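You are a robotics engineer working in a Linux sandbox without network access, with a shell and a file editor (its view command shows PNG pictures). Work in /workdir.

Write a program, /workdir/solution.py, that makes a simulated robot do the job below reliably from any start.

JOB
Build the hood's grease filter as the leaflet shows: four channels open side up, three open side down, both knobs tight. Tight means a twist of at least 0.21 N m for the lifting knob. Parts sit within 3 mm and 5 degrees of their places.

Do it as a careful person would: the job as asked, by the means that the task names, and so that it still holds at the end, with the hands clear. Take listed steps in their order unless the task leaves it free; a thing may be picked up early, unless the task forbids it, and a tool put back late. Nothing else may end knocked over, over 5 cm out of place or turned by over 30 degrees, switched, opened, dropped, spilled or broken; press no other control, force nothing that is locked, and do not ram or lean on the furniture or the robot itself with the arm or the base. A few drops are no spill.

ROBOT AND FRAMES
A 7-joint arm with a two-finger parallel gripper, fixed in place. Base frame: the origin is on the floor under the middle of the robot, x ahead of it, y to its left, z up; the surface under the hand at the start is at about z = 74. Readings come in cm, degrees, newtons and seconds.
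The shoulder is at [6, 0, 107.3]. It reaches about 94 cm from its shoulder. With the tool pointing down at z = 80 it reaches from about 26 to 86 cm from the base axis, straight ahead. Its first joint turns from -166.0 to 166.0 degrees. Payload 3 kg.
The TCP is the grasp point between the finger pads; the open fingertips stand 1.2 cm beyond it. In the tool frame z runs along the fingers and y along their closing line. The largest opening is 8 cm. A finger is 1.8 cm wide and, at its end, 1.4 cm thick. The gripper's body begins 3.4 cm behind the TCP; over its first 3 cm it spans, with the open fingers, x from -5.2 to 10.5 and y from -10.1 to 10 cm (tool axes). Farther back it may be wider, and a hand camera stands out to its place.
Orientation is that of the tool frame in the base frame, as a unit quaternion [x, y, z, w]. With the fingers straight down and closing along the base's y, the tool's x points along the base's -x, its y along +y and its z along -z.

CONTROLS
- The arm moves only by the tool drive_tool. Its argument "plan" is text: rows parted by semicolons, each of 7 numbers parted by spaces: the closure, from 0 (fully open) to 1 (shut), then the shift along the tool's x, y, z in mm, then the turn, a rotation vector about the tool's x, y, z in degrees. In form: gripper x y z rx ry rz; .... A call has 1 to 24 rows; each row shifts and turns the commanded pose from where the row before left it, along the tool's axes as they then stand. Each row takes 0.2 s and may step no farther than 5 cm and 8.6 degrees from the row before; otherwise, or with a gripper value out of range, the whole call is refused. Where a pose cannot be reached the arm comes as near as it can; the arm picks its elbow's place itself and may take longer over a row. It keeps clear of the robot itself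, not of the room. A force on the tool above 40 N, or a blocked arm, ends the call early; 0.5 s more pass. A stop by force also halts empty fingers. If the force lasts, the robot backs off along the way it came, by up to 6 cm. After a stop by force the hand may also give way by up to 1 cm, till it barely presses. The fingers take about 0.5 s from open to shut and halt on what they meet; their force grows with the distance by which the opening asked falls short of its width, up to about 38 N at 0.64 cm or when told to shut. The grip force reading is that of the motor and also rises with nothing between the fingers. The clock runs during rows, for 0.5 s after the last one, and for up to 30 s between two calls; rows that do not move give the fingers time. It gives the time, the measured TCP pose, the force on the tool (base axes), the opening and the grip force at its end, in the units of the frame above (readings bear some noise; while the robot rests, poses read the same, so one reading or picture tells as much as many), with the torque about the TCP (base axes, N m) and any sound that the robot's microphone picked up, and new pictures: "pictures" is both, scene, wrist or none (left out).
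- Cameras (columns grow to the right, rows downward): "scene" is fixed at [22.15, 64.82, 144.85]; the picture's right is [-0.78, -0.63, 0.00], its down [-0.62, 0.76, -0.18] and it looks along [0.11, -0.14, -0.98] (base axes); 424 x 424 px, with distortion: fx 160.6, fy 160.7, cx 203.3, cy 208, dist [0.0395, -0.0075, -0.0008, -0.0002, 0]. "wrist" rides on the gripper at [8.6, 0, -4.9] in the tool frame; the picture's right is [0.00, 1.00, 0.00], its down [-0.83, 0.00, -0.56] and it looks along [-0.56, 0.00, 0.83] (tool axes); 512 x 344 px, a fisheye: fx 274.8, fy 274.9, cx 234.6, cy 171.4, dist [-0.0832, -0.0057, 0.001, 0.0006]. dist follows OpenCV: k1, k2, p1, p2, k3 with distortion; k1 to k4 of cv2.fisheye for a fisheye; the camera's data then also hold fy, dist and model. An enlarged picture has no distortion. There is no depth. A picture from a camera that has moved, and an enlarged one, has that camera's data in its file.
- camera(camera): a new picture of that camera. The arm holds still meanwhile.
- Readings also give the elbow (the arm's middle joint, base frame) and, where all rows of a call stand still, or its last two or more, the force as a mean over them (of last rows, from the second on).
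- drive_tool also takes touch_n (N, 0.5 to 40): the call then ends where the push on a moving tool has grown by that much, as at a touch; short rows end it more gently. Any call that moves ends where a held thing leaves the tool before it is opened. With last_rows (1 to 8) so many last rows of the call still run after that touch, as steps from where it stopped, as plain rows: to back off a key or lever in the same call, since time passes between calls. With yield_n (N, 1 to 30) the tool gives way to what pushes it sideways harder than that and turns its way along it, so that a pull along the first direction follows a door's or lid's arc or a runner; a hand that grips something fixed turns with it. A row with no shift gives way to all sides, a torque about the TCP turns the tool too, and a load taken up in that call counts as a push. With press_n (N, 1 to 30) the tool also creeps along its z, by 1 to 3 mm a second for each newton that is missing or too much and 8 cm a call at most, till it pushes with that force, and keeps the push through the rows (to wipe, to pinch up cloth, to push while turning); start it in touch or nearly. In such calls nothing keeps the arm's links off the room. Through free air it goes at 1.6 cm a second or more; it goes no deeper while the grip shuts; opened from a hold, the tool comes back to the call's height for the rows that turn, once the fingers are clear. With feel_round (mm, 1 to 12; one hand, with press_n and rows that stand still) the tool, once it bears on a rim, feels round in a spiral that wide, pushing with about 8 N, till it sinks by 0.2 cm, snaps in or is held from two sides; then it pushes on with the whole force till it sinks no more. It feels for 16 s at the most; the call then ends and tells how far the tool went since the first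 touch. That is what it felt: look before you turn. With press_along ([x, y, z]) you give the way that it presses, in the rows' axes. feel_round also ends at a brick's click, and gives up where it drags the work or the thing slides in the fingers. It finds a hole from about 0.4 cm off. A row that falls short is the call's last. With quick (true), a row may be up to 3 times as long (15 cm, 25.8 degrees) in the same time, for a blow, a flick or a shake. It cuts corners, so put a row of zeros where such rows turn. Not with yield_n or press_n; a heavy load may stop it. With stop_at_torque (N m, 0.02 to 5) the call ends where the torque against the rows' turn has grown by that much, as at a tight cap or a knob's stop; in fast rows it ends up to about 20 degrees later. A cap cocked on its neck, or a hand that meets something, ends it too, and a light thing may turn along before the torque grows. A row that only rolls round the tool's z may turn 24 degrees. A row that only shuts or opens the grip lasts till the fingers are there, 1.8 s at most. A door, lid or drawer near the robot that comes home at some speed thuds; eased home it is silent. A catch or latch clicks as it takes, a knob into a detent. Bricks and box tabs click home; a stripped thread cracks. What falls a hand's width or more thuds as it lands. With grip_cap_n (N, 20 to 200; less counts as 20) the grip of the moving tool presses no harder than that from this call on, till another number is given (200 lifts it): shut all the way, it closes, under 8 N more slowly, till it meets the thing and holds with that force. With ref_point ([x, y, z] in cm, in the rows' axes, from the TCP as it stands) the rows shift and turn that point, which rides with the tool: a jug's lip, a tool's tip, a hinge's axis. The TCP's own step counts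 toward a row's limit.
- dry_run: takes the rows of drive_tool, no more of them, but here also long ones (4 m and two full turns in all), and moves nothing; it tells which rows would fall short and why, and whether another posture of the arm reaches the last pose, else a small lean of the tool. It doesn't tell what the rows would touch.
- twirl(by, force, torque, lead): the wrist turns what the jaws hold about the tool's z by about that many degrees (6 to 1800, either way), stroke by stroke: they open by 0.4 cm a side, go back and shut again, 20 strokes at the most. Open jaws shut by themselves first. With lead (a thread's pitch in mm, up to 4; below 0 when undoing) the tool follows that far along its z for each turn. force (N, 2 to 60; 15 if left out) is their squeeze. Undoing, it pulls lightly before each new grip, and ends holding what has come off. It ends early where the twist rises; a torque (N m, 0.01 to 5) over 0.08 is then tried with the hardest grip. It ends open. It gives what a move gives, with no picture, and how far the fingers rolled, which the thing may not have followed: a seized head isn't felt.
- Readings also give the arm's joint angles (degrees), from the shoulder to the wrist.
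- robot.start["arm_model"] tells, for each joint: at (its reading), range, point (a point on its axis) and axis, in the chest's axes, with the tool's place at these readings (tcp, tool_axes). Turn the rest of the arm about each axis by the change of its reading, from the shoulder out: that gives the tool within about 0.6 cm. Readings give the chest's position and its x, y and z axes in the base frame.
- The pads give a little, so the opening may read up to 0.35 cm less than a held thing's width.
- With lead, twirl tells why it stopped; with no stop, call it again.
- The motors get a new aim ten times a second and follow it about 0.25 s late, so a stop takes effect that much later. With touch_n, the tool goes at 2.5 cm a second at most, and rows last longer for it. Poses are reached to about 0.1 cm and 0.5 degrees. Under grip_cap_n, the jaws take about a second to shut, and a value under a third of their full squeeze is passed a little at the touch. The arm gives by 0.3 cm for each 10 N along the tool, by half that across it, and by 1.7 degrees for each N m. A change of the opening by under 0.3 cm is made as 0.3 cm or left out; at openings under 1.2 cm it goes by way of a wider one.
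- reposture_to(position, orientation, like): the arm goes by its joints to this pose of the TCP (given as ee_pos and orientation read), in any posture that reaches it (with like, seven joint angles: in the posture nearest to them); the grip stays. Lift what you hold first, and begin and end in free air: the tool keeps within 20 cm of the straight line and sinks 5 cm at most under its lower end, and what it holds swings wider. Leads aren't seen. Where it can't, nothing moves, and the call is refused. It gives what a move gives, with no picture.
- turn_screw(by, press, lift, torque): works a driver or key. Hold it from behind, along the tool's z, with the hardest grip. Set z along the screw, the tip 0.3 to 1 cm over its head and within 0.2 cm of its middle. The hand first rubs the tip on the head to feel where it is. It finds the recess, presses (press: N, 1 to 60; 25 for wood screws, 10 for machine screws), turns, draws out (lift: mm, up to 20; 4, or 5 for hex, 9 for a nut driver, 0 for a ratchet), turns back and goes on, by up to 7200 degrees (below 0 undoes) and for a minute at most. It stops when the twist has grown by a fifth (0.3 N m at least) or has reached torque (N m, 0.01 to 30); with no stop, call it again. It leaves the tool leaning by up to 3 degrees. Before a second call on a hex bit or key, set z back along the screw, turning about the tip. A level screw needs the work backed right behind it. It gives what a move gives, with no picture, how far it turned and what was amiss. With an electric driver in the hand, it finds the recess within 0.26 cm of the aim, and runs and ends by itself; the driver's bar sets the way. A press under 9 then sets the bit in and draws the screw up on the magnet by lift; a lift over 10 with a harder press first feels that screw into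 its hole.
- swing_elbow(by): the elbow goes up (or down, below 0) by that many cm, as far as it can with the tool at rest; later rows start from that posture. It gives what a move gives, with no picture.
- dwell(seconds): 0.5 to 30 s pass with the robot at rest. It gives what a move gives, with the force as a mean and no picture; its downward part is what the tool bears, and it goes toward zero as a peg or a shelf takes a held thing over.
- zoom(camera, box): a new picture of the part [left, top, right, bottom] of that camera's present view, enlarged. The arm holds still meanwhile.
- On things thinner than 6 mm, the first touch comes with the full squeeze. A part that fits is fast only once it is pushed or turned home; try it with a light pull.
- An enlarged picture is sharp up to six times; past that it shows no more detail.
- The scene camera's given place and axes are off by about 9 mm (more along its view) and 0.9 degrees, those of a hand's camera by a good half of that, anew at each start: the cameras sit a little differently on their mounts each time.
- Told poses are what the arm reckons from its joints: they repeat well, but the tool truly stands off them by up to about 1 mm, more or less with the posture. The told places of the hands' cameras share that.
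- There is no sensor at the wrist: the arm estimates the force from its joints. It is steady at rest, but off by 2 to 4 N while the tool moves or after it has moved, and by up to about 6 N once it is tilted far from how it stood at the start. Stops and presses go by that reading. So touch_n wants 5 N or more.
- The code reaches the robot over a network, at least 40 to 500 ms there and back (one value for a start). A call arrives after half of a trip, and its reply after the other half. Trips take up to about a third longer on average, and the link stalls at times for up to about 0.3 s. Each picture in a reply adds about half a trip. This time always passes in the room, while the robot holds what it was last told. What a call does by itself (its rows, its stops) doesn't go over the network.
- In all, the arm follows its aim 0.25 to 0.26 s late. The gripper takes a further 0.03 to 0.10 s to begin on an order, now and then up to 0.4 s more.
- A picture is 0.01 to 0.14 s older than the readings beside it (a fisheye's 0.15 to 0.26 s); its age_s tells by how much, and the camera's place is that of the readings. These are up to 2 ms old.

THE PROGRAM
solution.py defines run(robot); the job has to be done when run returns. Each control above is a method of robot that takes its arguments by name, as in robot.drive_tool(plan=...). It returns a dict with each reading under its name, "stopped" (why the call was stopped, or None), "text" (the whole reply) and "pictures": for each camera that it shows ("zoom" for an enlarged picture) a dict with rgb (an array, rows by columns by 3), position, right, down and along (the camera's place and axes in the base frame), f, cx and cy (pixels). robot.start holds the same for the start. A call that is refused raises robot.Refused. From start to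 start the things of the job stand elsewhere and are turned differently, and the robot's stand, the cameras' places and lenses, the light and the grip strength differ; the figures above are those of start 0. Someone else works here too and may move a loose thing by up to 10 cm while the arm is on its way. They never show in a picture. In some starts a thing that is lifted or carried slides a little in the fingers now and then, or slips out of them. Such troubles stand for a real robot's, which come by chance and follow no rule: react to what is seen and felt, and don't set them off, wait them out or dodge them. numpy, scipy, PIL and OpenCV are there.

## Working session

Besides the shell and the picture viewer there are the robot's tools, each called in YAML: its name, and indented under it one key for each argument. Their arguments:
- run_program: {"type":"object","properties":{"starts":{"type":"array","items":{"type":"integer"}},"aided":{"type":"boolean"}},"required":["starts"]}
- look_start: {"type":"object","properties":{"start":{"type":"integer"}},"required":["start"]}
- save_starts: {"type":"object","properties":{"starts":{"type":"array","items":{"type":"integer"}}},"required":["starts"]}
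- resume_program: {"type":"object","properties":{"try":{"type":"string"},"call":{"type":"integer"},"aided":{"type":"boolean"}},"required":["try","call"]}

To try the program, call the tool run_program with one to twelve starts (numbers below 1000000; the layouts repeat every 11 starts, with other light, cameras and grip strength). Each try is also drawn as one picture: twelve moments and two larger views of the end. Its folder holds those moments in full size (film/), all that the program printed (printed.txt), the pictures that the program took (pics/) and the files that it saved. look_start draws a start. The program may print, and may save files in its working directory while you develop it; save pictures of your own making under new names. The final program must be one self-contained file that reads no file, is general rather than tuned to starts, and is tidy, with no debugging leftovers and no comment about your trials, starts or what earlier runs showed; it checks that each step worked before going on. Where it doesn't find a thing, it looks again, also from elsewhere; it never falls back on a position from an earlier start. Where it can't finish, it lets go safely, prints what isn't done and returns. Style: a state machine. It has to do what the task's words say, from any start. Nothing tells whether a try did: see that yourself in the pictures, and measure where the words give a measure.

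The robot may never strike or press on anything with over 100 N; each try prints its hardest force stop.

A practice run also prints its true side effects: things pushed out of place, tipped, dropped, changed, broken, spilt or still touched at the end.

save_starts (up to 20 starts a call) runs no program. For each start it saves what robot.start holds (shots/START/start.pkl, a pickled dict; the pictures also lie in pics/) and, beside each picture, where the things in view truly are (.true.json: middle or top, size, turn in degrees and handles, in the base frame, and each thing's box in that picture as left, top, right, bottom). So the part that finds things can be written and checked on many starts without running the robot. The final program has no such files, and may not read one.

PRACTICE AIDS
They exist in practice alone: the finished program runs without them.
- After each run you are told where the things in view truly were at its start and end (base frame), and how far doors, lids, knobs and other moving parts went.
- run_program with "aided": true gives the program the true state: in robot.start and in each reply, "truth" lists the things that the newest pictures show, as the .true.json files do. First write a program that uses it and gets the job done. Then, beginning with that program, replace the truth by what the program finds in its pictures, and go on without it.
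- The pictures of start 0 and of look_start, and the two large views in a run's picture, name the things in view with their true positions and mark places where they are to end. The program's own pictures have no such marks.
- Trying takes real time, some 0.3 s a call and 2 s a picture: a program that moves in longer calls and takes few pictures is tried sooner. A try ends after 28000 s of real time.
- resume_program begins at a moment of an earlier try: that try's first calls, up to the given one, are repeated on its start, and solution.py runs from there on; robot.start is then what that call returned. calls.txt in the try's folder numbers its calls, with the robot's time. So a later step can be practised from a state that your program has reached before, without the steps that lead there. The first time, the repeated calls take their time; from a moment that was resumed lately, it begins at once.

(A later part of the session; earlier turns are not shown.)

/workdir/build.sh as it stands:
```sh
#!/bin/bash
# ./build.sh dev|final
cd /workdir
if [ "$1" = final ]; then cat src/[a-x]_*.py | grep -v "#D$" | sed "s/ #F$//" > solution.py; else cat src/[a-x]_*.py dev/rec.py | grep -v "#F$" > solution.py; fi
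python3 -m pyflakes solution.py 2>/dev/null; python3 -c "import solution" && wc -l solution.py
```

resume_program:
  try: "044_start72"
  call: 229

```text
start 72: the program ran to its end; ended at 703 s after 71 calls; force stops 1, the hardest at 40 N; side effects: none; picture: runs/045_start72/film.png
truly, at the start (base frame, cm): filter frame middle [48.3, 9.0, 77.2], turned 175.0 degrees; baffle channel middle [44.9, 27.5, 74.8], turned -80.0 degrees; baffle channel middle [43.1, -17.4, 74.8], turned -84.0 degrees; baffle channel middle [51.6, 63.1, 74.8], turned -86.0 degrees; baffle channel middle [42.6, 49.8, 74.8], turned 71.0 degrees; baffle channel middle [41.2, -9.2, 74.8], turned 90.0 degrees; baffle channel middle [45.7, 36.4, 74.8], turned 87.0 degrees; baffle channel middle [42.2, -24.9, 74.8], turned 89.0 degrees; spacer comb middle [58.5, 42.5, 74.8], turned -90.0 degrees; end rail middle [60.2, -19.0, 74.4], turned -83.0 degrees; spacer comb middle [64.7, 38.6, 74.8], turned -87.0 degrees; end rail middle [79.2, -23.7, 74.4], turned -128.0 degrees; lifting knob middle [36.1, -38.2, 74.9], turned 129.0 degrees; lifting knob middle [42.6, -31.7, 74.9], turned -57.0 degrees; leaflet middle [78.0, 14.5, 87.3], turned -88.0 degrees
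truly, at the end (base frame, cm): filter frame middle [47.9, 9.0, 77.2], turned 175.0 degrees; baffle channel middle [56.9, 8.4, 75.1], turned -5.0 degrees; baffle channel middle [50.9, 8.8, 75.1], turned -5.0 degrees; baffle channel middle [41.1, -9.3, 74.8], turned 90.0 degrees; baffle channel middle [41.9, 9.7, 77.2], turned 175.0 degrees; baffle channel middle [47.9, 9.1, 77.2], turned 175.0 degrees; spacer comb middle [47.4, 3.1, 76.7], turned 175.0 degrees; end rail middle [60.2, -19.0, 74.4], turned -83.0 degrees; spacer comb middle [48.4, 15.0, 76.7], turned 175.0 degrees; end rail middle [79.2, -23.7, 74.4], turned -128.0 degrees; lifting knob middle [36.1, -38.2, 74.9], turned 129.0 degrees; lifting knob middle [42.6, -31.7, 74.9], turned -57.0 degrees; leaflet middle [78.0, 14.5, 87.3], turned -88.0 degrees
0 go(75.60,6,q6 3) c(75.61,6,q6 3) o(75.59,4,q6 3) c(75.59,4,q6 3) o(75.55,3,q6 3) c(75.55,4,q6 3) o(75.54,3,q6 3) c(75.54,3,q6 3) o(75.54,4,q6 3) c(75.54,4,q6 3) o(75.54,4,q6 3) c(75.55,4,q6 3) o(75.55,3,q6 3)
0.3 go(75.87,2,q6 3) c(75.88,3,q6 3) o(75.88,2,q6 3) c(75.89,3,q6 3) o(75.89,2,q6 3) c(75.89,2,q6 3) o(75.89,2,q6 3) c(75.90,2,q6 3) o(75.90,2,q6 3) c(75.90,2,q6 3) o(75.88,3,q6 3) c(75.88,4,q6 3) o(75.88,4,q6 3)
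2.5 go(78.10,3,q6 7) c(78.09,3,q6 7) o(78.09,3,q6 7) c(78.09,3,q6 7) o(78.09,3,q6 7) c(78.09,3,q6 7) o(78.09,3,q6 7) c(78.09,3,q6 7) o(78.09,3,q6 7) c(78.09,3,q6 7) o(78.09,3,q6 7) c(78.09,3,q6 7) o(78.09,3,q6 7)
u(79.10,2,q6 8) d(75.60,2,q6 3) c(75.61,3,q6 3) o(75.60,2,q6 3) u(79.12,1,q6 9) d(75.62,4,q6 2) c(75.64,4,q6 3) o(75.63,3,q6 2) u(79.08,3,q6 8) d(75.61,2,q6 2) c(75.63,2,q6 2) o(75.65,2,q6 3) u(79.09,2,q6 8) d(75.67,2,q6 3) c(75.67,3,q6 3) o(75.65,2,q6 3) u(79.08,1,q6 8) d(75.66,3,q6 3) c(75.66,3,q6 3) o(75.66,3,q6 3) u(79.10,2,q6 8) d(75.65,3,q6 3) c(75.65,3,q6 3) o(75.65,2,q6 3) u(79.14,2,q6 9) d(75.62,2,q6 3) c(75.62,3,q6 3) o(75.62,3,q6 3) u(79.08,1,q6 8) d(75.61,3,q6 4) c(75.62,3,q6 4) o(75.61,2,q6 4)
```

```bash
cd /workdir; ./build.sh final; diff -r src tmp/src_v044 && echo same; awk 'length>120{print FILENAME": "FNR": "length}' solution.py; grep -n " log(\|#D\|#F\|Recorder\|open(\|pickle\|truth" solution.py; grep -n "#" solution.py | grep -v "# ----" | cut -c1-170; tail -5 solution.py; cp solution.py tmp/solution_v046.py
```

```text
1677 solution.py
same
156:        self.lines = places[counts > 40]  # y and z of the long edges
441:# shape, pattern, number of candidates, and how far along itself a candidate may be off
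537:    if part.shape is COMB:  # its teeth show in its long edges
846:    width: float  # what the opening reads while they hold it
847:    gap: float  # the opening with which they come and go
848:    height: float  # of the TCP over the part's underside
849:    across: tuple  # places of the TCP across the part
850:    mark: float  # the feature along the part that the camera has to see; 0 for none
851:    entry: float  # height over the table from which it is let into its seat
852:    sights: tuple  # shifts of the tool (x, y) from over the seat, where the camera sees the frame beside the part
853:    spots: tuple  # places (along, height) on which a fingertip can press to draw it over the table
962:    tight: bool = False  # whether a knob has reached its twist
974:        self.outline = np.empty((0, 2))  # of the part of the table that is known to be there
975:        self.loose = []  # parts on the table
976:        self.filled = []  # seats
977:        self.blanks = []  # places at which a close look found nothing
1078:        handiest = 290 if radius(place) > 36 else 220  # close in, the elbow has to stay in the arm's plane
1096:                tool = raised(tool, max(0.3, TABLE + 1.5 - tool[2, 3]))  # the fingertips may reach the table first
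1185:        step = max(step, by / 20)  # a single call, so that the touch can't fall between two
1248:        self.views = []  # of the last sweep
1250:        self.held = None  # the part in the fingers, posed in the tool's frame
1251:        self.stray = None  # a part that fell or sits askew, where it was last known to be
1252:        self.tried = []  # the places at which the fingers have gone for it
1253:        self.setbacks = 0  # since a part was last seated
1254:        self.attempts = 0  # to seat the part since it was picked up
1255:        self.searches = 0  # in vain, for the part that is due
1525:        if shape is KNOB:  # it only has to be well onto its stud
1532:        rim = 0.55 if self.attempts == 1 else 0.3  # a part that is nearly in is first lifted and set in anew
1557:            if np.linalg.norm(drift := (arm.tool - start)[:2, 3]) > 0.35:  # the stroke has pulled the frame along
1664:        if self.held:  # back to where it came from
        return State.END


def run(robot):
    Job(robot).run()
```

```bash
cd /workdir; ls; cmp solution.py tmp/solution_v046.py && echo same; wc -l solution.py; python3 -c "import ast;ast.parse(open('solution.py').read());print('ok')"
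```

```text
build.sh
dev
pics
runs
shots
solution.py
src
start0
tmp
same
1677 solution.py
ok
```

run_program:
  starts: [77,78,79,80,81,82,83,84,85,86,87]

```text
start 77: the program ran to its end; ended at 1370 s after 496 calls; force stops 0; side effects: none; picture: runs/046_start77/film.png
truly, at the start (base frame, cm): filter frame middle [34.3, 46.3, 77.2], turned -140.0 degrees; baffle channel middle [14.5, 54.8, 74.8], turned -26.0 degrees; baffle channel middle [46.3, 21.9, 74.8], turned -44.0 degrees; baffle channel middle [2.5, 65.2, 74.8], turned -42.0 degrees; baffle channel middle [-2.7, 79.5, 74.8], turned 24.0 degrees; baffle channel middle [41.6, 26.0, 74.8], turned 138.0 degrees; baffle channel middle [8.8, 61.2, 74.8], turned 135.0 degrees; baffle channel middle [52.3, 14.7, 74.8], turned 141.0 degrees; spacer comb middle [18.3, 76.2, 74.8], turned -49.0 degrees; end rail middle [60.3, 30.4, 74.4], turned -46.0 degrees; spacer comb middle [30.3, 82.6, 74.8], turned 148.0 degrees; end rail middle [65.9, 35.5, 74.4], turned -47.0 degrees; lifting knob middle [71.3, 10.6, 74.9], turned 57.0 degrees; lifting knob middle [64.6, 15.7, 74.9], turned -148.0 degrees; leaflet middle [63.6, 62.0, 87.3], turned -41.0 degrees
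truly, at the end (base frame, cm): filter frame middle [35.9, 44.8, 77.2], turned -141.0 degrees; baffle channel middle [33.5, 43.0, 75.1], turned -141.0 degrees; baffle channel middle [28.8, 39.2, 75.1], turned 39.0 degrees; baffle channel middle [42.9, 50.5, 75.1], turned 39.0 degrees; baffle channel middle [38.2, 46.8, 75.1], turned 39.0 degrees; baffle channel middle [40.6, 48.6, 77.2], turned -141.0 degrees; baffle channel middle [31.2, 41.2, 77.2], turned -141.0 degrees; baffle channel middle [35.8, 44.9, 77.2], turned -141.0 degrees; spacer comb middle [39.7, 40.1, 76.7], turned -141.0 degrees; end rail middle [42.2, 37.0, 78.5], turned -141.0 degrees; spacer comb middle [32.1, 49.4, 76.7], turned 39.0 degrees; end rail middle [29.5, 52.6, 78.5], turned 39.0 degrees; lifting knob middle [29.1, 53.2, 79.9], turned 90.0 degrees; lifting knob middle [42.7, 36.4, 79.9], turned -123.0 degrees; leaflet middle [63.6, 62.0, 87.3], turned -41.0 degrees
The channel (open side up) did not go in.
The channel (open side up) is not where it was.
The fingertip did not come down on the channel (open side up).
The filter is built and both knobs are tight.

start 78: the program ran to its end; ended at 1305 s after 485 calls; force stops 1, the hardest at 40 N; side effects: none; picture: runs/046_start78/film.png
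truly, at the start (base frame, cm): filter frame middle [40.3, 46.5, 77.2], turned -46.0 degrees; baffle channel middle [20.6, 54.4, 74.8], turned -51.0 degrees; baffle channel middle [52.4, 22.3, 74.8], turned -46.0 degrees; baffle channel middle [11.3, 65.0, 74.8], turned -47.0 degrees; baffle channel middle [1.4, 76.8, 74.8], turned -135.0 degrees; baffle channel middle [48.8, 28.3, 74.8], turned 135.0 degrees; baffle channel middle [15.9, 61.2, 74.8], turned 135.0 degrees; baffle channel middle [58.7, 15.7, 74.8], turned 130.0 degrees; spacer comb middle [22.8, 72.4, 74.8], turned -47.0 degrees; end rail middle [66.7, 31.9, 74.4], turned -54.0 degrees; spacer comb middle [36.1, 74.2, 74.8], turned -55.0 degrees; end rail middle [75.2, 33.4, 74.4], turned 135.0 degrees; lifting knob middle [59.2, 6.6, 74.9], turned 150.0 degrees; lifting knob middle [81.9, 41.1, 74.9], turned 76.0 degrees
truly, at the end (base frame, cm): filter frame middle [40.3, 46.4, 77.2], turned -46.0 degrees; baffle channel middle [42.3, 44.2, 75.1], turned 134.0 degrees; baffle channel middle [34.1, 53.1, 75.1], turned -46.0 degrees; baffle channel middle [38.3, 48.7, 75.1], turned -46.0 degrees; baffle channel middle [46.6, 40.1, 75.1], turned 134.0 degrees; baffle channel middle [44.6, 42.2, 77.2], turned 134.0 degrees; baffle channel middle [36.3, 50.8, 77.2], turned 134.0 degrees; baffle channel middle [40.4, 46.5, 77.2], turned 134.0 degrees; spacer comb middle [36.0, 42.3, 76.7], turned -46.0 degrees; end rail middle [47.6, 53.5, 78.5], turned -46.0 degrees; spacer comb middle [44.7, 50.7, 76.7], turned -46.0 degrees; end rail middle [33.1, 39.4, 78.5], turned 134.0 degrees; lifting knob middle [32.6, 38.9, 79.9], turned 179.0 degrees; lifting knob middle [48.1, 53.9, 79.9], turned 106.0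 degrees; leaflet middle [65.1, 69.9, 87.3], turned -51.0 degrees
The channel (open side up) is not where it was.
The channel (open side up) slipped out of the fingers.
The channel (open side up) did not go in.
The end rail slipped out of the fingers.
The filter is built and both knobs are tight.

start 79: the program ran to its end; ended at 1509 s after 509 calls; force stops 1, the hardest at 40 N; side effects: none; picture: runs/046_start79/film.png
truly, at the start (base frame, cm): filter frame middle [46.7, 19.4, 77.2], turned 7.0 degrees; baffle channel middle [45.9, 37.7, 74.8], turned -83.0 degrees; baffle channel middle [45.5, -5.5, 74.8], turned 93.0 degrees; baffle channel middle [41.4, 55.3, 74.8], turned -84.0 degrees; baffle channel middle [52.3, 71.3, 74.8], turned 0.0 degrees; baffle channel middle [44.4, 1.5, 74.8], turned 87.0 degrees; baffle channel middle [44.2, 46.6, 74.8], turned 97.0 degrees; baffle channel middle [43.8, -16.6, 74.8], turned 92.0 degrees; spacer comb middle [60.4, 51.7, 74.8], turned -95.0 degrees; end rail middle [60.1, -9.2, 74.4], turned -92.0 degrees; spacer comb middle [67.8, 55.2, 74.8], turned 87.0 degrees; end rail middle [72.4, -6.8, 74.4], turned -70.0 degrees; lifting knob middle [42.0, -27.7, 74.9], turned -63.0 degrees; lifting knob middle [52.0, -24.0, 74.9], turned 121.0 degrees
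truly, at the end (base frame, cm): filter frame middle [46.0, 19.4, 77.2], turned 7.0 degrees; baffle channel middle [42.9, 19.0, 75.1], turned 7.0 degrees; baffle channel middle [37.0, 18.2, 75.1], turned -174.0 degrees; baffle channel middle [54.9, 20.3, 75.1], turned -173.0 degrees; baffle channel middle [49.0, 19.7, 75.1], turned 7.0 degrees; baffle channel middle [51.8, 20.1, 77.2], turned -173.0 degrees; baffle channel middle [39.9, 18.7, 77.2], turned -173.0 degrees; baffle channel middle [45.9, 19.4, 77.2], turned -173.0 degrees; spacer comb middle [46.7, 13.4, 76.7], turned -173.0 degrees; end rail middle [47.2, 9.4, 78.5], turned -173.0 degrees; spacer comb middle [45.2, 25.3, 76.7], turned 7.0 degrees; end rail middle [44.9, 29.3, 78.5], turned 7.0 degrees; lifting knob middle [47.2, 8.6, 79.9], turned -20.0 degrees; lifting knob middle [44.7, 30.1, 79.9], turned 173.0 degrees
The channel (open side up) did not go in.
The channel (open side up) lies otherwise than it seemed.
The channel (open side up) slipped out of the fingers.
The lifting knob did not go in.
The filter is built and both knobs are tight.

start 80: the program ran to its end; ended at 1285 s after 447 calls; force stops 0; side effects: none; picture: runs/046_start80/film.png
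truly, at the start (base frame, cm): 
truly, at the end (base frame, cm): filter frame middle [33.9, 38.3, 77.2], turned 136.0 degrees; baffle channel middle [36.1, 36.3, 75.1], turned -44.0 degrees; baffle channel middle [40.5, 32.2, 75.1], turned -43.0 degrees; baffle channel middle [27.4, 44.6, 75.1], turned -44.0 degrees; baffle channel middle [31.8, 40.5, 75.1], turned -43.0 degrees; baffle channel middle [38.3, 34.2, 77.2], turned 137.0 degrees; baffle channel middle [29.6, 42.5, 77.2], turned 137.0 degrees; baffle channel middle [33.9, 38.4, 77.2], turned 136.0 degrees; spacer comb middle [29.7, 34.0, 76.7], turned -43.0 degrees; end rail middle [26.9, 31.1, 78.5], turned 136.0 degrees; spacer comb middle [38.0, 42.7, 76.7], turned -43.0 degrees; end rail middle [40.9, 45.6, 78.5], turned -43.0 degrees; lifting knob middle [41.3, 46.1, 79.9], turned -164.0 degrees; lifting knob middle [26.4, 30.5, 79.9], turned -92.0 degrees
The channel (open side up) is not where it was.
The filter is built and both knobs are tight.

start 81: the program ran to its end; ended at 1141 s after 407 calls; force stops 1, the hardest at 40 N; side effects: none; picture: runs/046_start81/film.png
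truly, at the start (base frame, cm): 
truly, at the end (base frame, cm): filter frame middle [32.0, 37.7, 77.2], turned -136.0 degrees; baffle channel middle [29.8, 35.7, 75.1], turned 44.0 degrees; baffle channel middle [38.5, 44.1, 75.1], turned 44.0 degrees; baffle channel middle [34.1, 39.9, 75.1], turned -136.0 degrees; baffle channel middle [25.5, 31.4, 75.1], turned 44.0 degrees; baffle channel middle [27.6, 33.6, 77.2], turned -135.0 degrees; baffle channel middle [36.2, 42.0, 77.2], turned -135.0 degrees; baffle channel middle [32.0, 37.7, 77.2], turned -135.0 degrees; spacer comb middle [36.2, 33.5, 76.7], turned -136.0 degrees; end rail middle [39.1, 30.6, 78.5], turned -136.0 degrees; spacer comb middle [27.8, 42.0, 76.7], turned 44.0 degrees; end rail middle [25.0, 44.9, 78.5], turned 44.0 degrees; lifting knob middle [39.5, 30.0, 79.9], turned -136.0 degrees; lifting knob middle [24.5, 45.5, 79.9], turned 131.0 degrees
The filter is built and both knobs are tight.

start 82: the program ran to its end; ended at 1176 s after 422 calls; force stops 0; side effects: none; picture: runs/046_start82/film.png
truly, at the start (base frame, cm): 
truly, at the end (base frame, cm): filter frame middle [28.5, 39.4, 77.2], turned -46.0 degrees; baffle channel middle [30.6, 37.2, 75.1], turned -46.0 degrees; baffle channel middle [22.4, 45.9, 75.1], turned 134.0 degrees; baffle channel middle [26.5, 41.7, 75.1], turned -46.0 degrees; baffle channel middle [34.8, 33.0, 75.1], turned 134.0 degrees; baffle channel middle [32.8, 35.2, 77.2], turned 134.0 degrees; baffle channel middle [24.4, 43.9, 77.2], turned 134.0 degrees; baffle channel middle [28.6, 39.5, 77.2], turned 134.0 degrees; spacer comb middle [24.2, 35.2, 76.7], turned -46.0 degrees; end rail middle [35.8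, 46.5, 78.5], turned -46.0 degrees; spacer comb middle [32.8, 43.7, 76.7], turned 134.0 degrees; end rail middle [21.3, 32.5, 78.5], turned 134.0 degrees; lifting knob middle [36.3, 47.0, 79.9], turned 90.0 degrees; lifting knob middle [20.8, 31.9, 79.9], turned 149.0 degrees; leaflet middle [47.3, 61.6, 87.3], turned -42.0 degrees
The channel (open side up) is not where it was.
The filter is built and both knobs are tight.

start 83: the program ran to its end; ended at 1240 s after 446 calls; force stops 0; side effects: none; picture: runs/046_start83/film.png
truly, at the start (base frame, cm): filter frame middle [48.3, 9.0, 77.2], turned 175.0 degrees; baffle channel middle [44.9, 27.5, 74.8], turned -80.0 degrees; baffle channel middle [43.1, -17.4, 74.8], turned -84.0 degrees; baffle channel middle [51.6, 63.1, 74.8], turned -86.0 degrees; baffle channel middle [42.6, 49.8, 74.8], turned 71.0 degrees; baffle channel middle [41.2, -9.2, 74.8], turned 90.0 degrees; baffle channel middle [45.7, 36.4, 74.8], turned 87.0 degrees; baffle channel middle [42.2, -24.9, 74.8], turned 89.0 degrees; spacer comb middle [58.5, 42.5, 74.8], turned -90.0 degrees; end rail middle [60.2, -19.0, 74.4], turned -83.0 degrees; spacer comb middle [64.7, 38.6, 74.8], turned -87.0 degrees; end rail middle [79.2, -23.7, 74.4], turned -128.0 degrees; lifting knob middle [36.1, -38.2, 74.9], turned 129.0 degrees; lifting knob middle [42.6, -31.7, 74.9], turned -57.0 degrees
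truly, at the end (base frame, cm): filter frame middle [48.2, 9.0, 77.2], turned 175.0 degrees; baffle channel middle [57.2, 8.2, 75.1], turned -5.0 degrees; baffle channel middle [39.3, 9.8, 75.1], turned -5.0 degrees; baffle channel middle [51.3, 8.7, 75.1], turned -5.0 degrees; baffle channel middle [45.2, 9.3, 75.1], turned -5.0 degrees; baffle channel middle [54.2, 8.4, 77.2], turned 175.0 degrees; baffle channel middle [42.3, 9.5, 77.2], turned 175.0 degrees; baffle channel middle [48.1, 9.0, 77.2], turned 176.0 degrees; spacer comb middle [47.7, 3.0, 76.7], turned 175.0 degrees; end rail middle [49.2, 19.0, 78.5], turned -5.0 degrees; spacer comb middle [48.7, 15.0, 76.7], turned 175.0 degrees; end rail middle [47.4, -1.1, 78.5], turned 175.0 degrees; lifting knob middle [49.2, 19.7, 79.9], turned 171.0 degrees; lifting knob middle [47.3, -1.8, 79.9], turned -38.0 degrees; leaflet middle [78.0, 14.5, 87.3], turned -88.0 degrees
The channel (open side down) lies otherwise than it seemed.
No channel (open side down) is in sight.
No channel (open side down) is in sight.
The filter is built and both knobs are tight.

start 84: the program ran to its end; ended at 815 s after 266 calls; force stops 0; side effects: none; picture: runs/046_start84/film.png
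truly, at the start (base frame, cm): 
truly, at the end (base frame, cm): 
The channel (open side up) slipped out of the fingers.
The fingers missed the channel (open side up).
The fingers missed the channel (open side up).
The fingers missed the channel (open side up).
The fingers missed the channel (open side up).
The fingers missed the channel (open side up).
The fingers missed the channel (open side up).
The fingers missed the channel (open side up).
The fingers missed the channel (open side up).
The fingers missed the channel (open side up).
The fingers missed the channel (open side up).
The fingers missed the channel (open side up).
Not fitted: channel (open side up), spacer comb, spacer comb, channel (open side down), channel (open side down), channel (open side down), end rail, end rail, lifting knob, lifting knob

start 85: the program ran to its end; ended at 1243 s after 436 calls; force stops 0; side effects: none; picture: runs/046_start85/film.png
truly, at the start (base frame, cm): 
truly, at the end (base frame, cm): 
The channel (open side up) did not follow the finger.
The filter is built and both knobs are tight.

start 86: the program ran to its end; ended at 1309 s after 473 calls; force stops 0; side effects: none; picture: runs/046_start86/film.png
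truly, at the start (base frame, cm): filter frame middle [49.5, 20.8, 77.2], turned 176.0 degrees; baffle channel middle [45.0, 37.7, 74.8], turned -92.0 degrees; baffle channel middle [44.2, -7.5, 74.8], turned -88.0 degrees; baffle channel middle [42.3, 55.2, 74.8], turned -100.0 degrees; baffle channel middle [37.4, 73.1, 74.8], turned 166.0 degrees; baffle channel middle [45.0, -0.2, 74.8], turned 91.0 degrees; baffle channel middle [45.2, 46.4, 74.8], turned 98.0 degrees; baffle channel middle [45.1, -15.3, 74.8], turned 82.0 degrees; spacer comb middle [59.0, 50.5, 74.8], turned -90.0 degrees; end rail middle [58.9, -12.7, 74.4], turned -90.0 degrees; spacer comb middle [73.9, 52.0, 74.8], turned 163.0 degrees; end rail middle [73.2, -16.3, 74.4], turned -105.0 degrees; lifting knob middle [44.1, -28.4, 74.9], turned 179.0 degrees; lifting knob middle [37.3, -27.5, 74.9], turned 101.0 degrees
truly, at the end (base frame, cm): filter frame middle [49.4, 20.7, 77.2], turned 176.0 degrees; baffle channel middle [52.4, 20.5, 75.1], turned 176.0 degrees; baffle channel middle [40.4, 21.4, 75.1], turned -4.0 degrees; baffle channel middle [46.4, 21.0, 75.1], turned 177.0 degrees; baffle channel middle [58.3, 20.2, 75.1], turned 176.0 degrees; baffle channel middle [43.3, 21.2, 77.2], turned 177.0 degrees; baffle channel middle [55.3, 20.4, 77.2], turned 176.0 degrees; baffle channel middle [49.3, 20.9, 77.2], turned 177.0 degrees; spacer comb middle [49.0, 14.8, 76.7], turned 176.0 degrees; end rail middle [49.9, 30.8, 78.5], turned -4.0 degrees; spacer comb middle [49.7, 26.8, 76.7], turned -3.0 degrees; end rail middle [48.8, 10.6, 78.5], turned 176.0 degrees; lifting knob middle [50.0, 31.5, 79.9], turned -112.0 degrees; lifting knob middle [48.7, 10.0, 79.9], turned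 142.0 degrees; leaflet middle [79.3, 20.6, 87.3], turned -98.0 degrees
The channel (open side up) did not go in.
The spacer comb slipped out of the fingers.
The channel (open side down) slipped out of the fingers.
The filter is built and both knobs are tight.

start 87: the program ran to its end; ended at 1259 s after 441 calls; force stops 0; side effects: none; picture: runs/046_start87/film.png
truly, at the start (base frame, cm): 
truly, at the end (base frame, cm): filter frame middle [29.5, 36.7, 77.2], turned 134.0 degrees; baffle channel middle [31.5, 34.4, 75.1], turned 134.0 degrees; baffle channel middle [35.7, 30.1, 75.1], turned -47.0 degrees; baffle channel middle [27.5, 38.9, 75.1], turned 134.0 degrees; baffle channel middle [23.3, 43.3, 75.1], turned -46.0 degrees; baffle channel middle [33.6, 32.4, 77.2], turned -47.0 degrees; baffle channel middle [25.4, 41.1, 77.2], turned -46.0 degrees; baffle channel middle [29.5, 36.8, 77.2], turned 134.0 degrees; spacer comb middle [25.1, 32.6, 76.7], turned -46.0 degrees; end rail middle [36.8, 43.7, 78.5], turned -46.0 degrees; spacer comb middle [33.8, 40.8, 76.7], turned -46.0 degrees; end rail middle [22.2, 29.8, 78.5], turned 134.0 degrees; lifting knob middle [21.7, 29.2, 79.9], turned 174.0 degrees; lifting knob middle [37.3, 44.1, 79.9], turned -67.0 degrees
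The filter is built and both knobs are tight.
```

View /workdir/runs/046_start84/film.png

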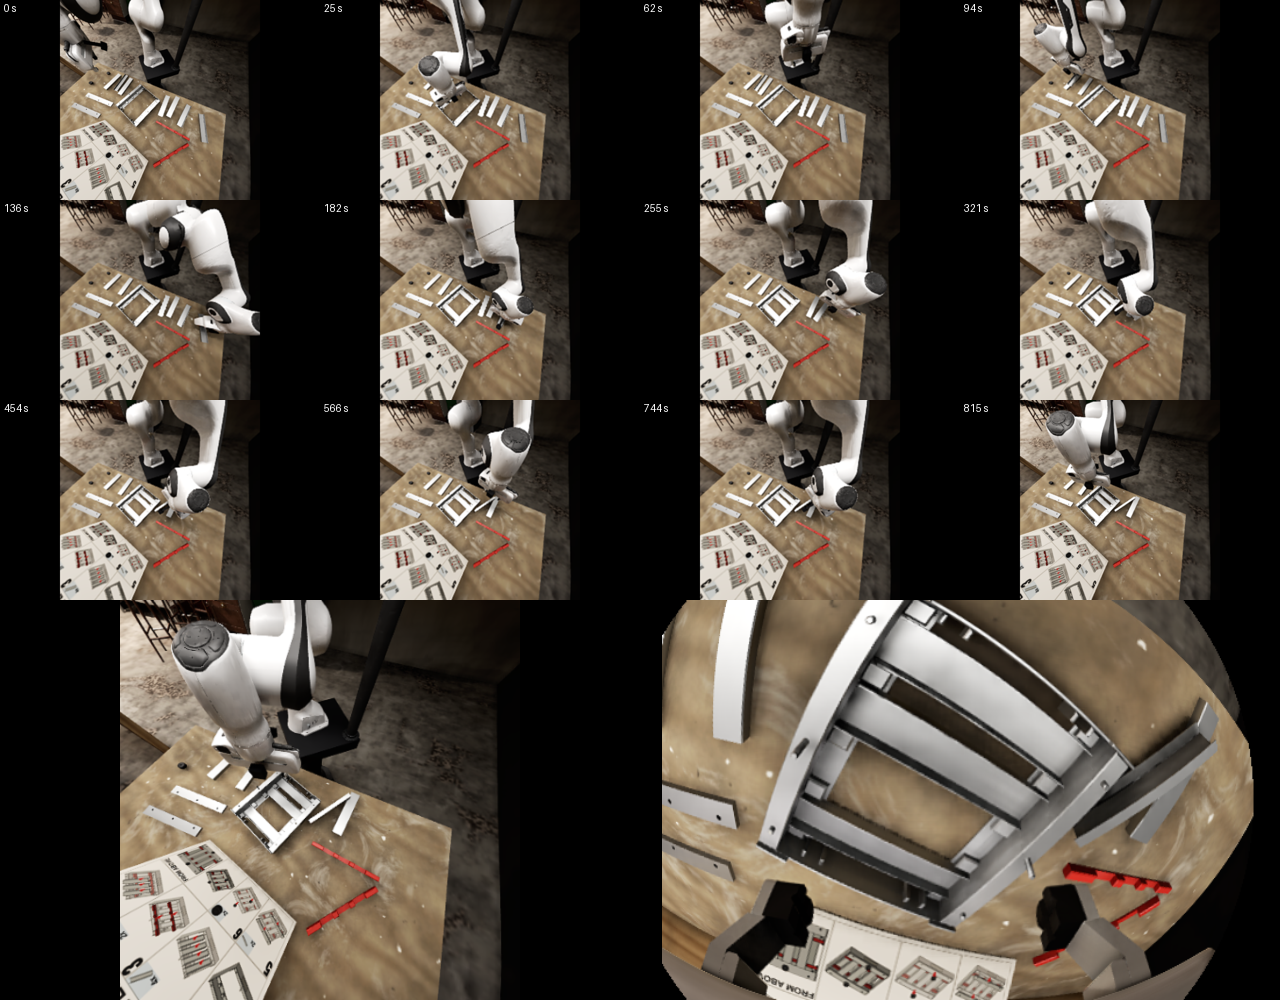

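View /workdir/runs/046_start85/film.png

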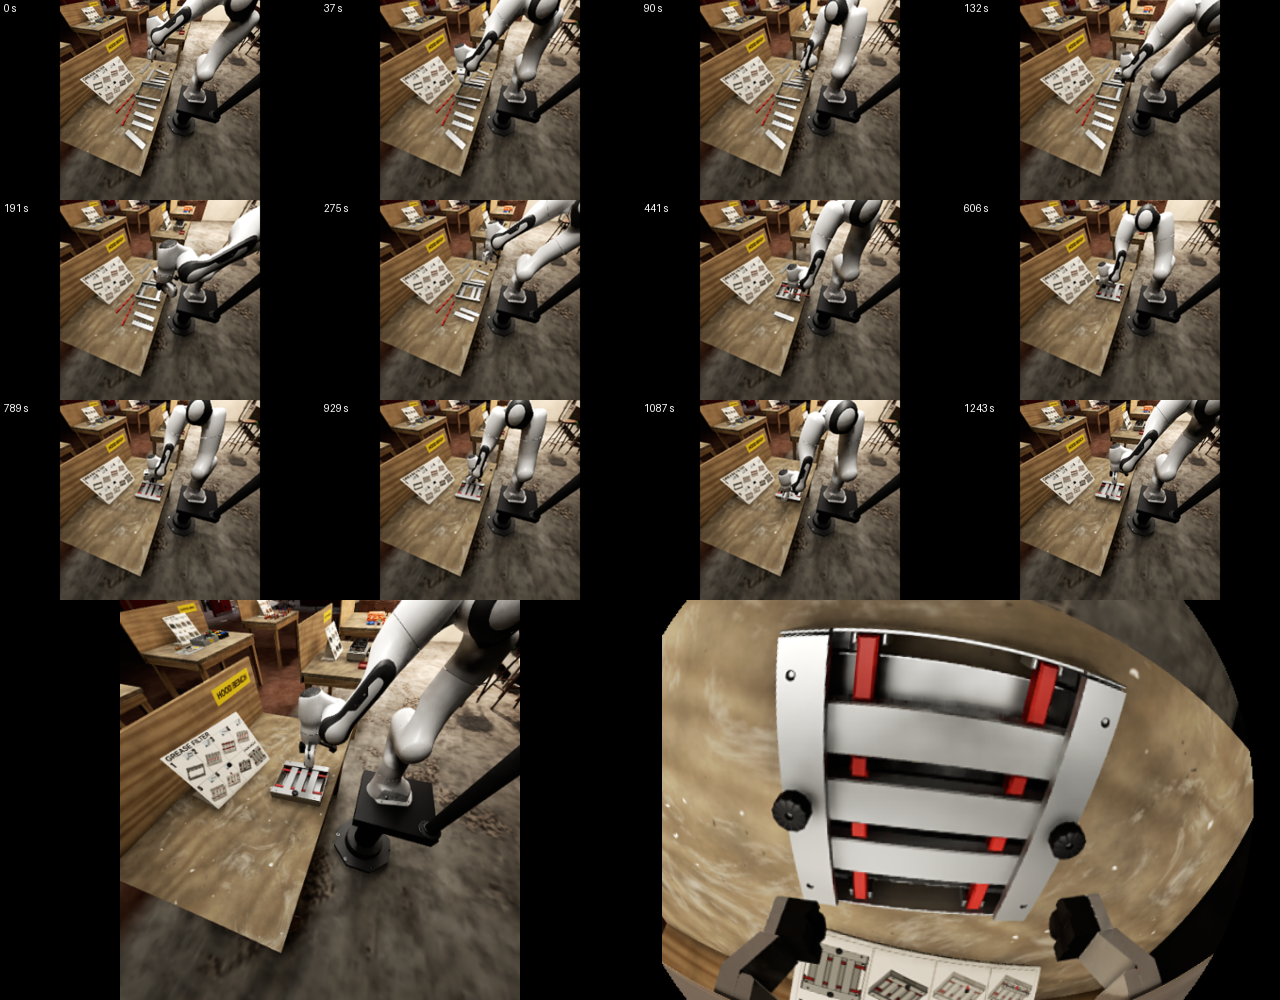

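```bash
cd /workdir; ls runs/046_start84 runs/046_start84/pics | head -150; wc -l src/*
```

```text
runs/046_start84:
calls.txt
film
film.png
pics
printed.txt
solution.py

runs/046_start84/pics:
000_scene.json
000_scene.png
000_wrist.json
000_wrist.png
001_wrist.json
001_wrist.png
002_wrist.json
002_wrist.png
003_wrist.json
003_wrist.png
005_wrist.json
005_wrist.png
006_wrist.json
006_wrist.png
008_wrist.json
008_wrist.png
009_wrist.json
009_wrist.png
011_wrist.json
011_wrist.png
013_wrist.json
013_wrist.png
014_wrist.json
014_wrist.png
016_wrist.json
016_wrist.png
017_wrist.json
017_wrist.png
023_wrist.json
023_wrist.png
024_wrist.json
024_wrist.png
025_wrist.json
025_wrist.png
029_wrist.json
029_wrist.png
031_wrist.json
031_wrist.png
032_wrist.json
032_wrist.png
035_wrist.json
035_wrist.png
042_wrist.json
042_wrist.png
044_wrist.json
044_wrist.png
057_wrist.json
057_wrist.png
058_wrist.json
058_wrist.png
060_wrist.json
060_wrist.png
063_wrist.json
063_wrist.png
069_wrist.json
069_wrist.png
070_wrist.json
070_wrist.png
080_wrist.json
080_wrist.png
081_wrist.json
081_wrist.png
082_wrist.json
082_wrist.png
085_wrist.json
085_wrist.png
092_wrist.json
092_wrist.png
093_wrist.json
093_wrist.png
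110_wrist.json
110_wrist.png
111_wrist.json
111_wrist.png
112_wrist.json
112_wrist.png
114_wrist.json
114_wrist.png
120_wrist.json
120_wrist.png
130_wrist.json
130_wrist.png
132_wrist.json
132_wrist.png
138_wrist.json
138_wrist.png
139_wrist.json
139_wrist.png
142_wrist.json
142_wrist.png
143_wrist.json
143_wrist.png
144_wrist.json
144_wrist.png
145_wrist.json
145_wrist.png
146_wrist.json
146_wrist.png
147_wrist.json
147_wrist.png
157_wrist.json
157_wrist.png
158_wrist.json
158_wrist.png
159_wrist.json
159_wrist.png
161_wrist.json
161_wrist.png
162_wrist.json
162_wrist.png
163_wrist.json
163_wrist.png
174_wrist.json
174_wrist.png
175_wrist.json
175_wrist.png
176_wrist.json
176_wrist.png
177_wrist.json
177_wrist.png
178_wrist.json
178_wrist.png
179_wrist.json
179_wrist.png
189_wrist.json
189_wrist.png
190_wrist.json
190_wrist.png
192_wrist.json
192_wrist.png
193_wrist.json
193_wrist.png
194_wrist.json
194_wrist.png
195_wrist.json
195_wrist.png
204_wrist.json
204_wrist.png
208_wrist.json
208_wrist.png
209_wrist.json
   89 src/a_geometry.py
  136 src/b_shapes.py
  198 src/c_vision.py
  288 src/d_finding.py
  390 src/e_planning.py
  129 src/f_arm.py
  487 src/g_job.py
 1717 total
```

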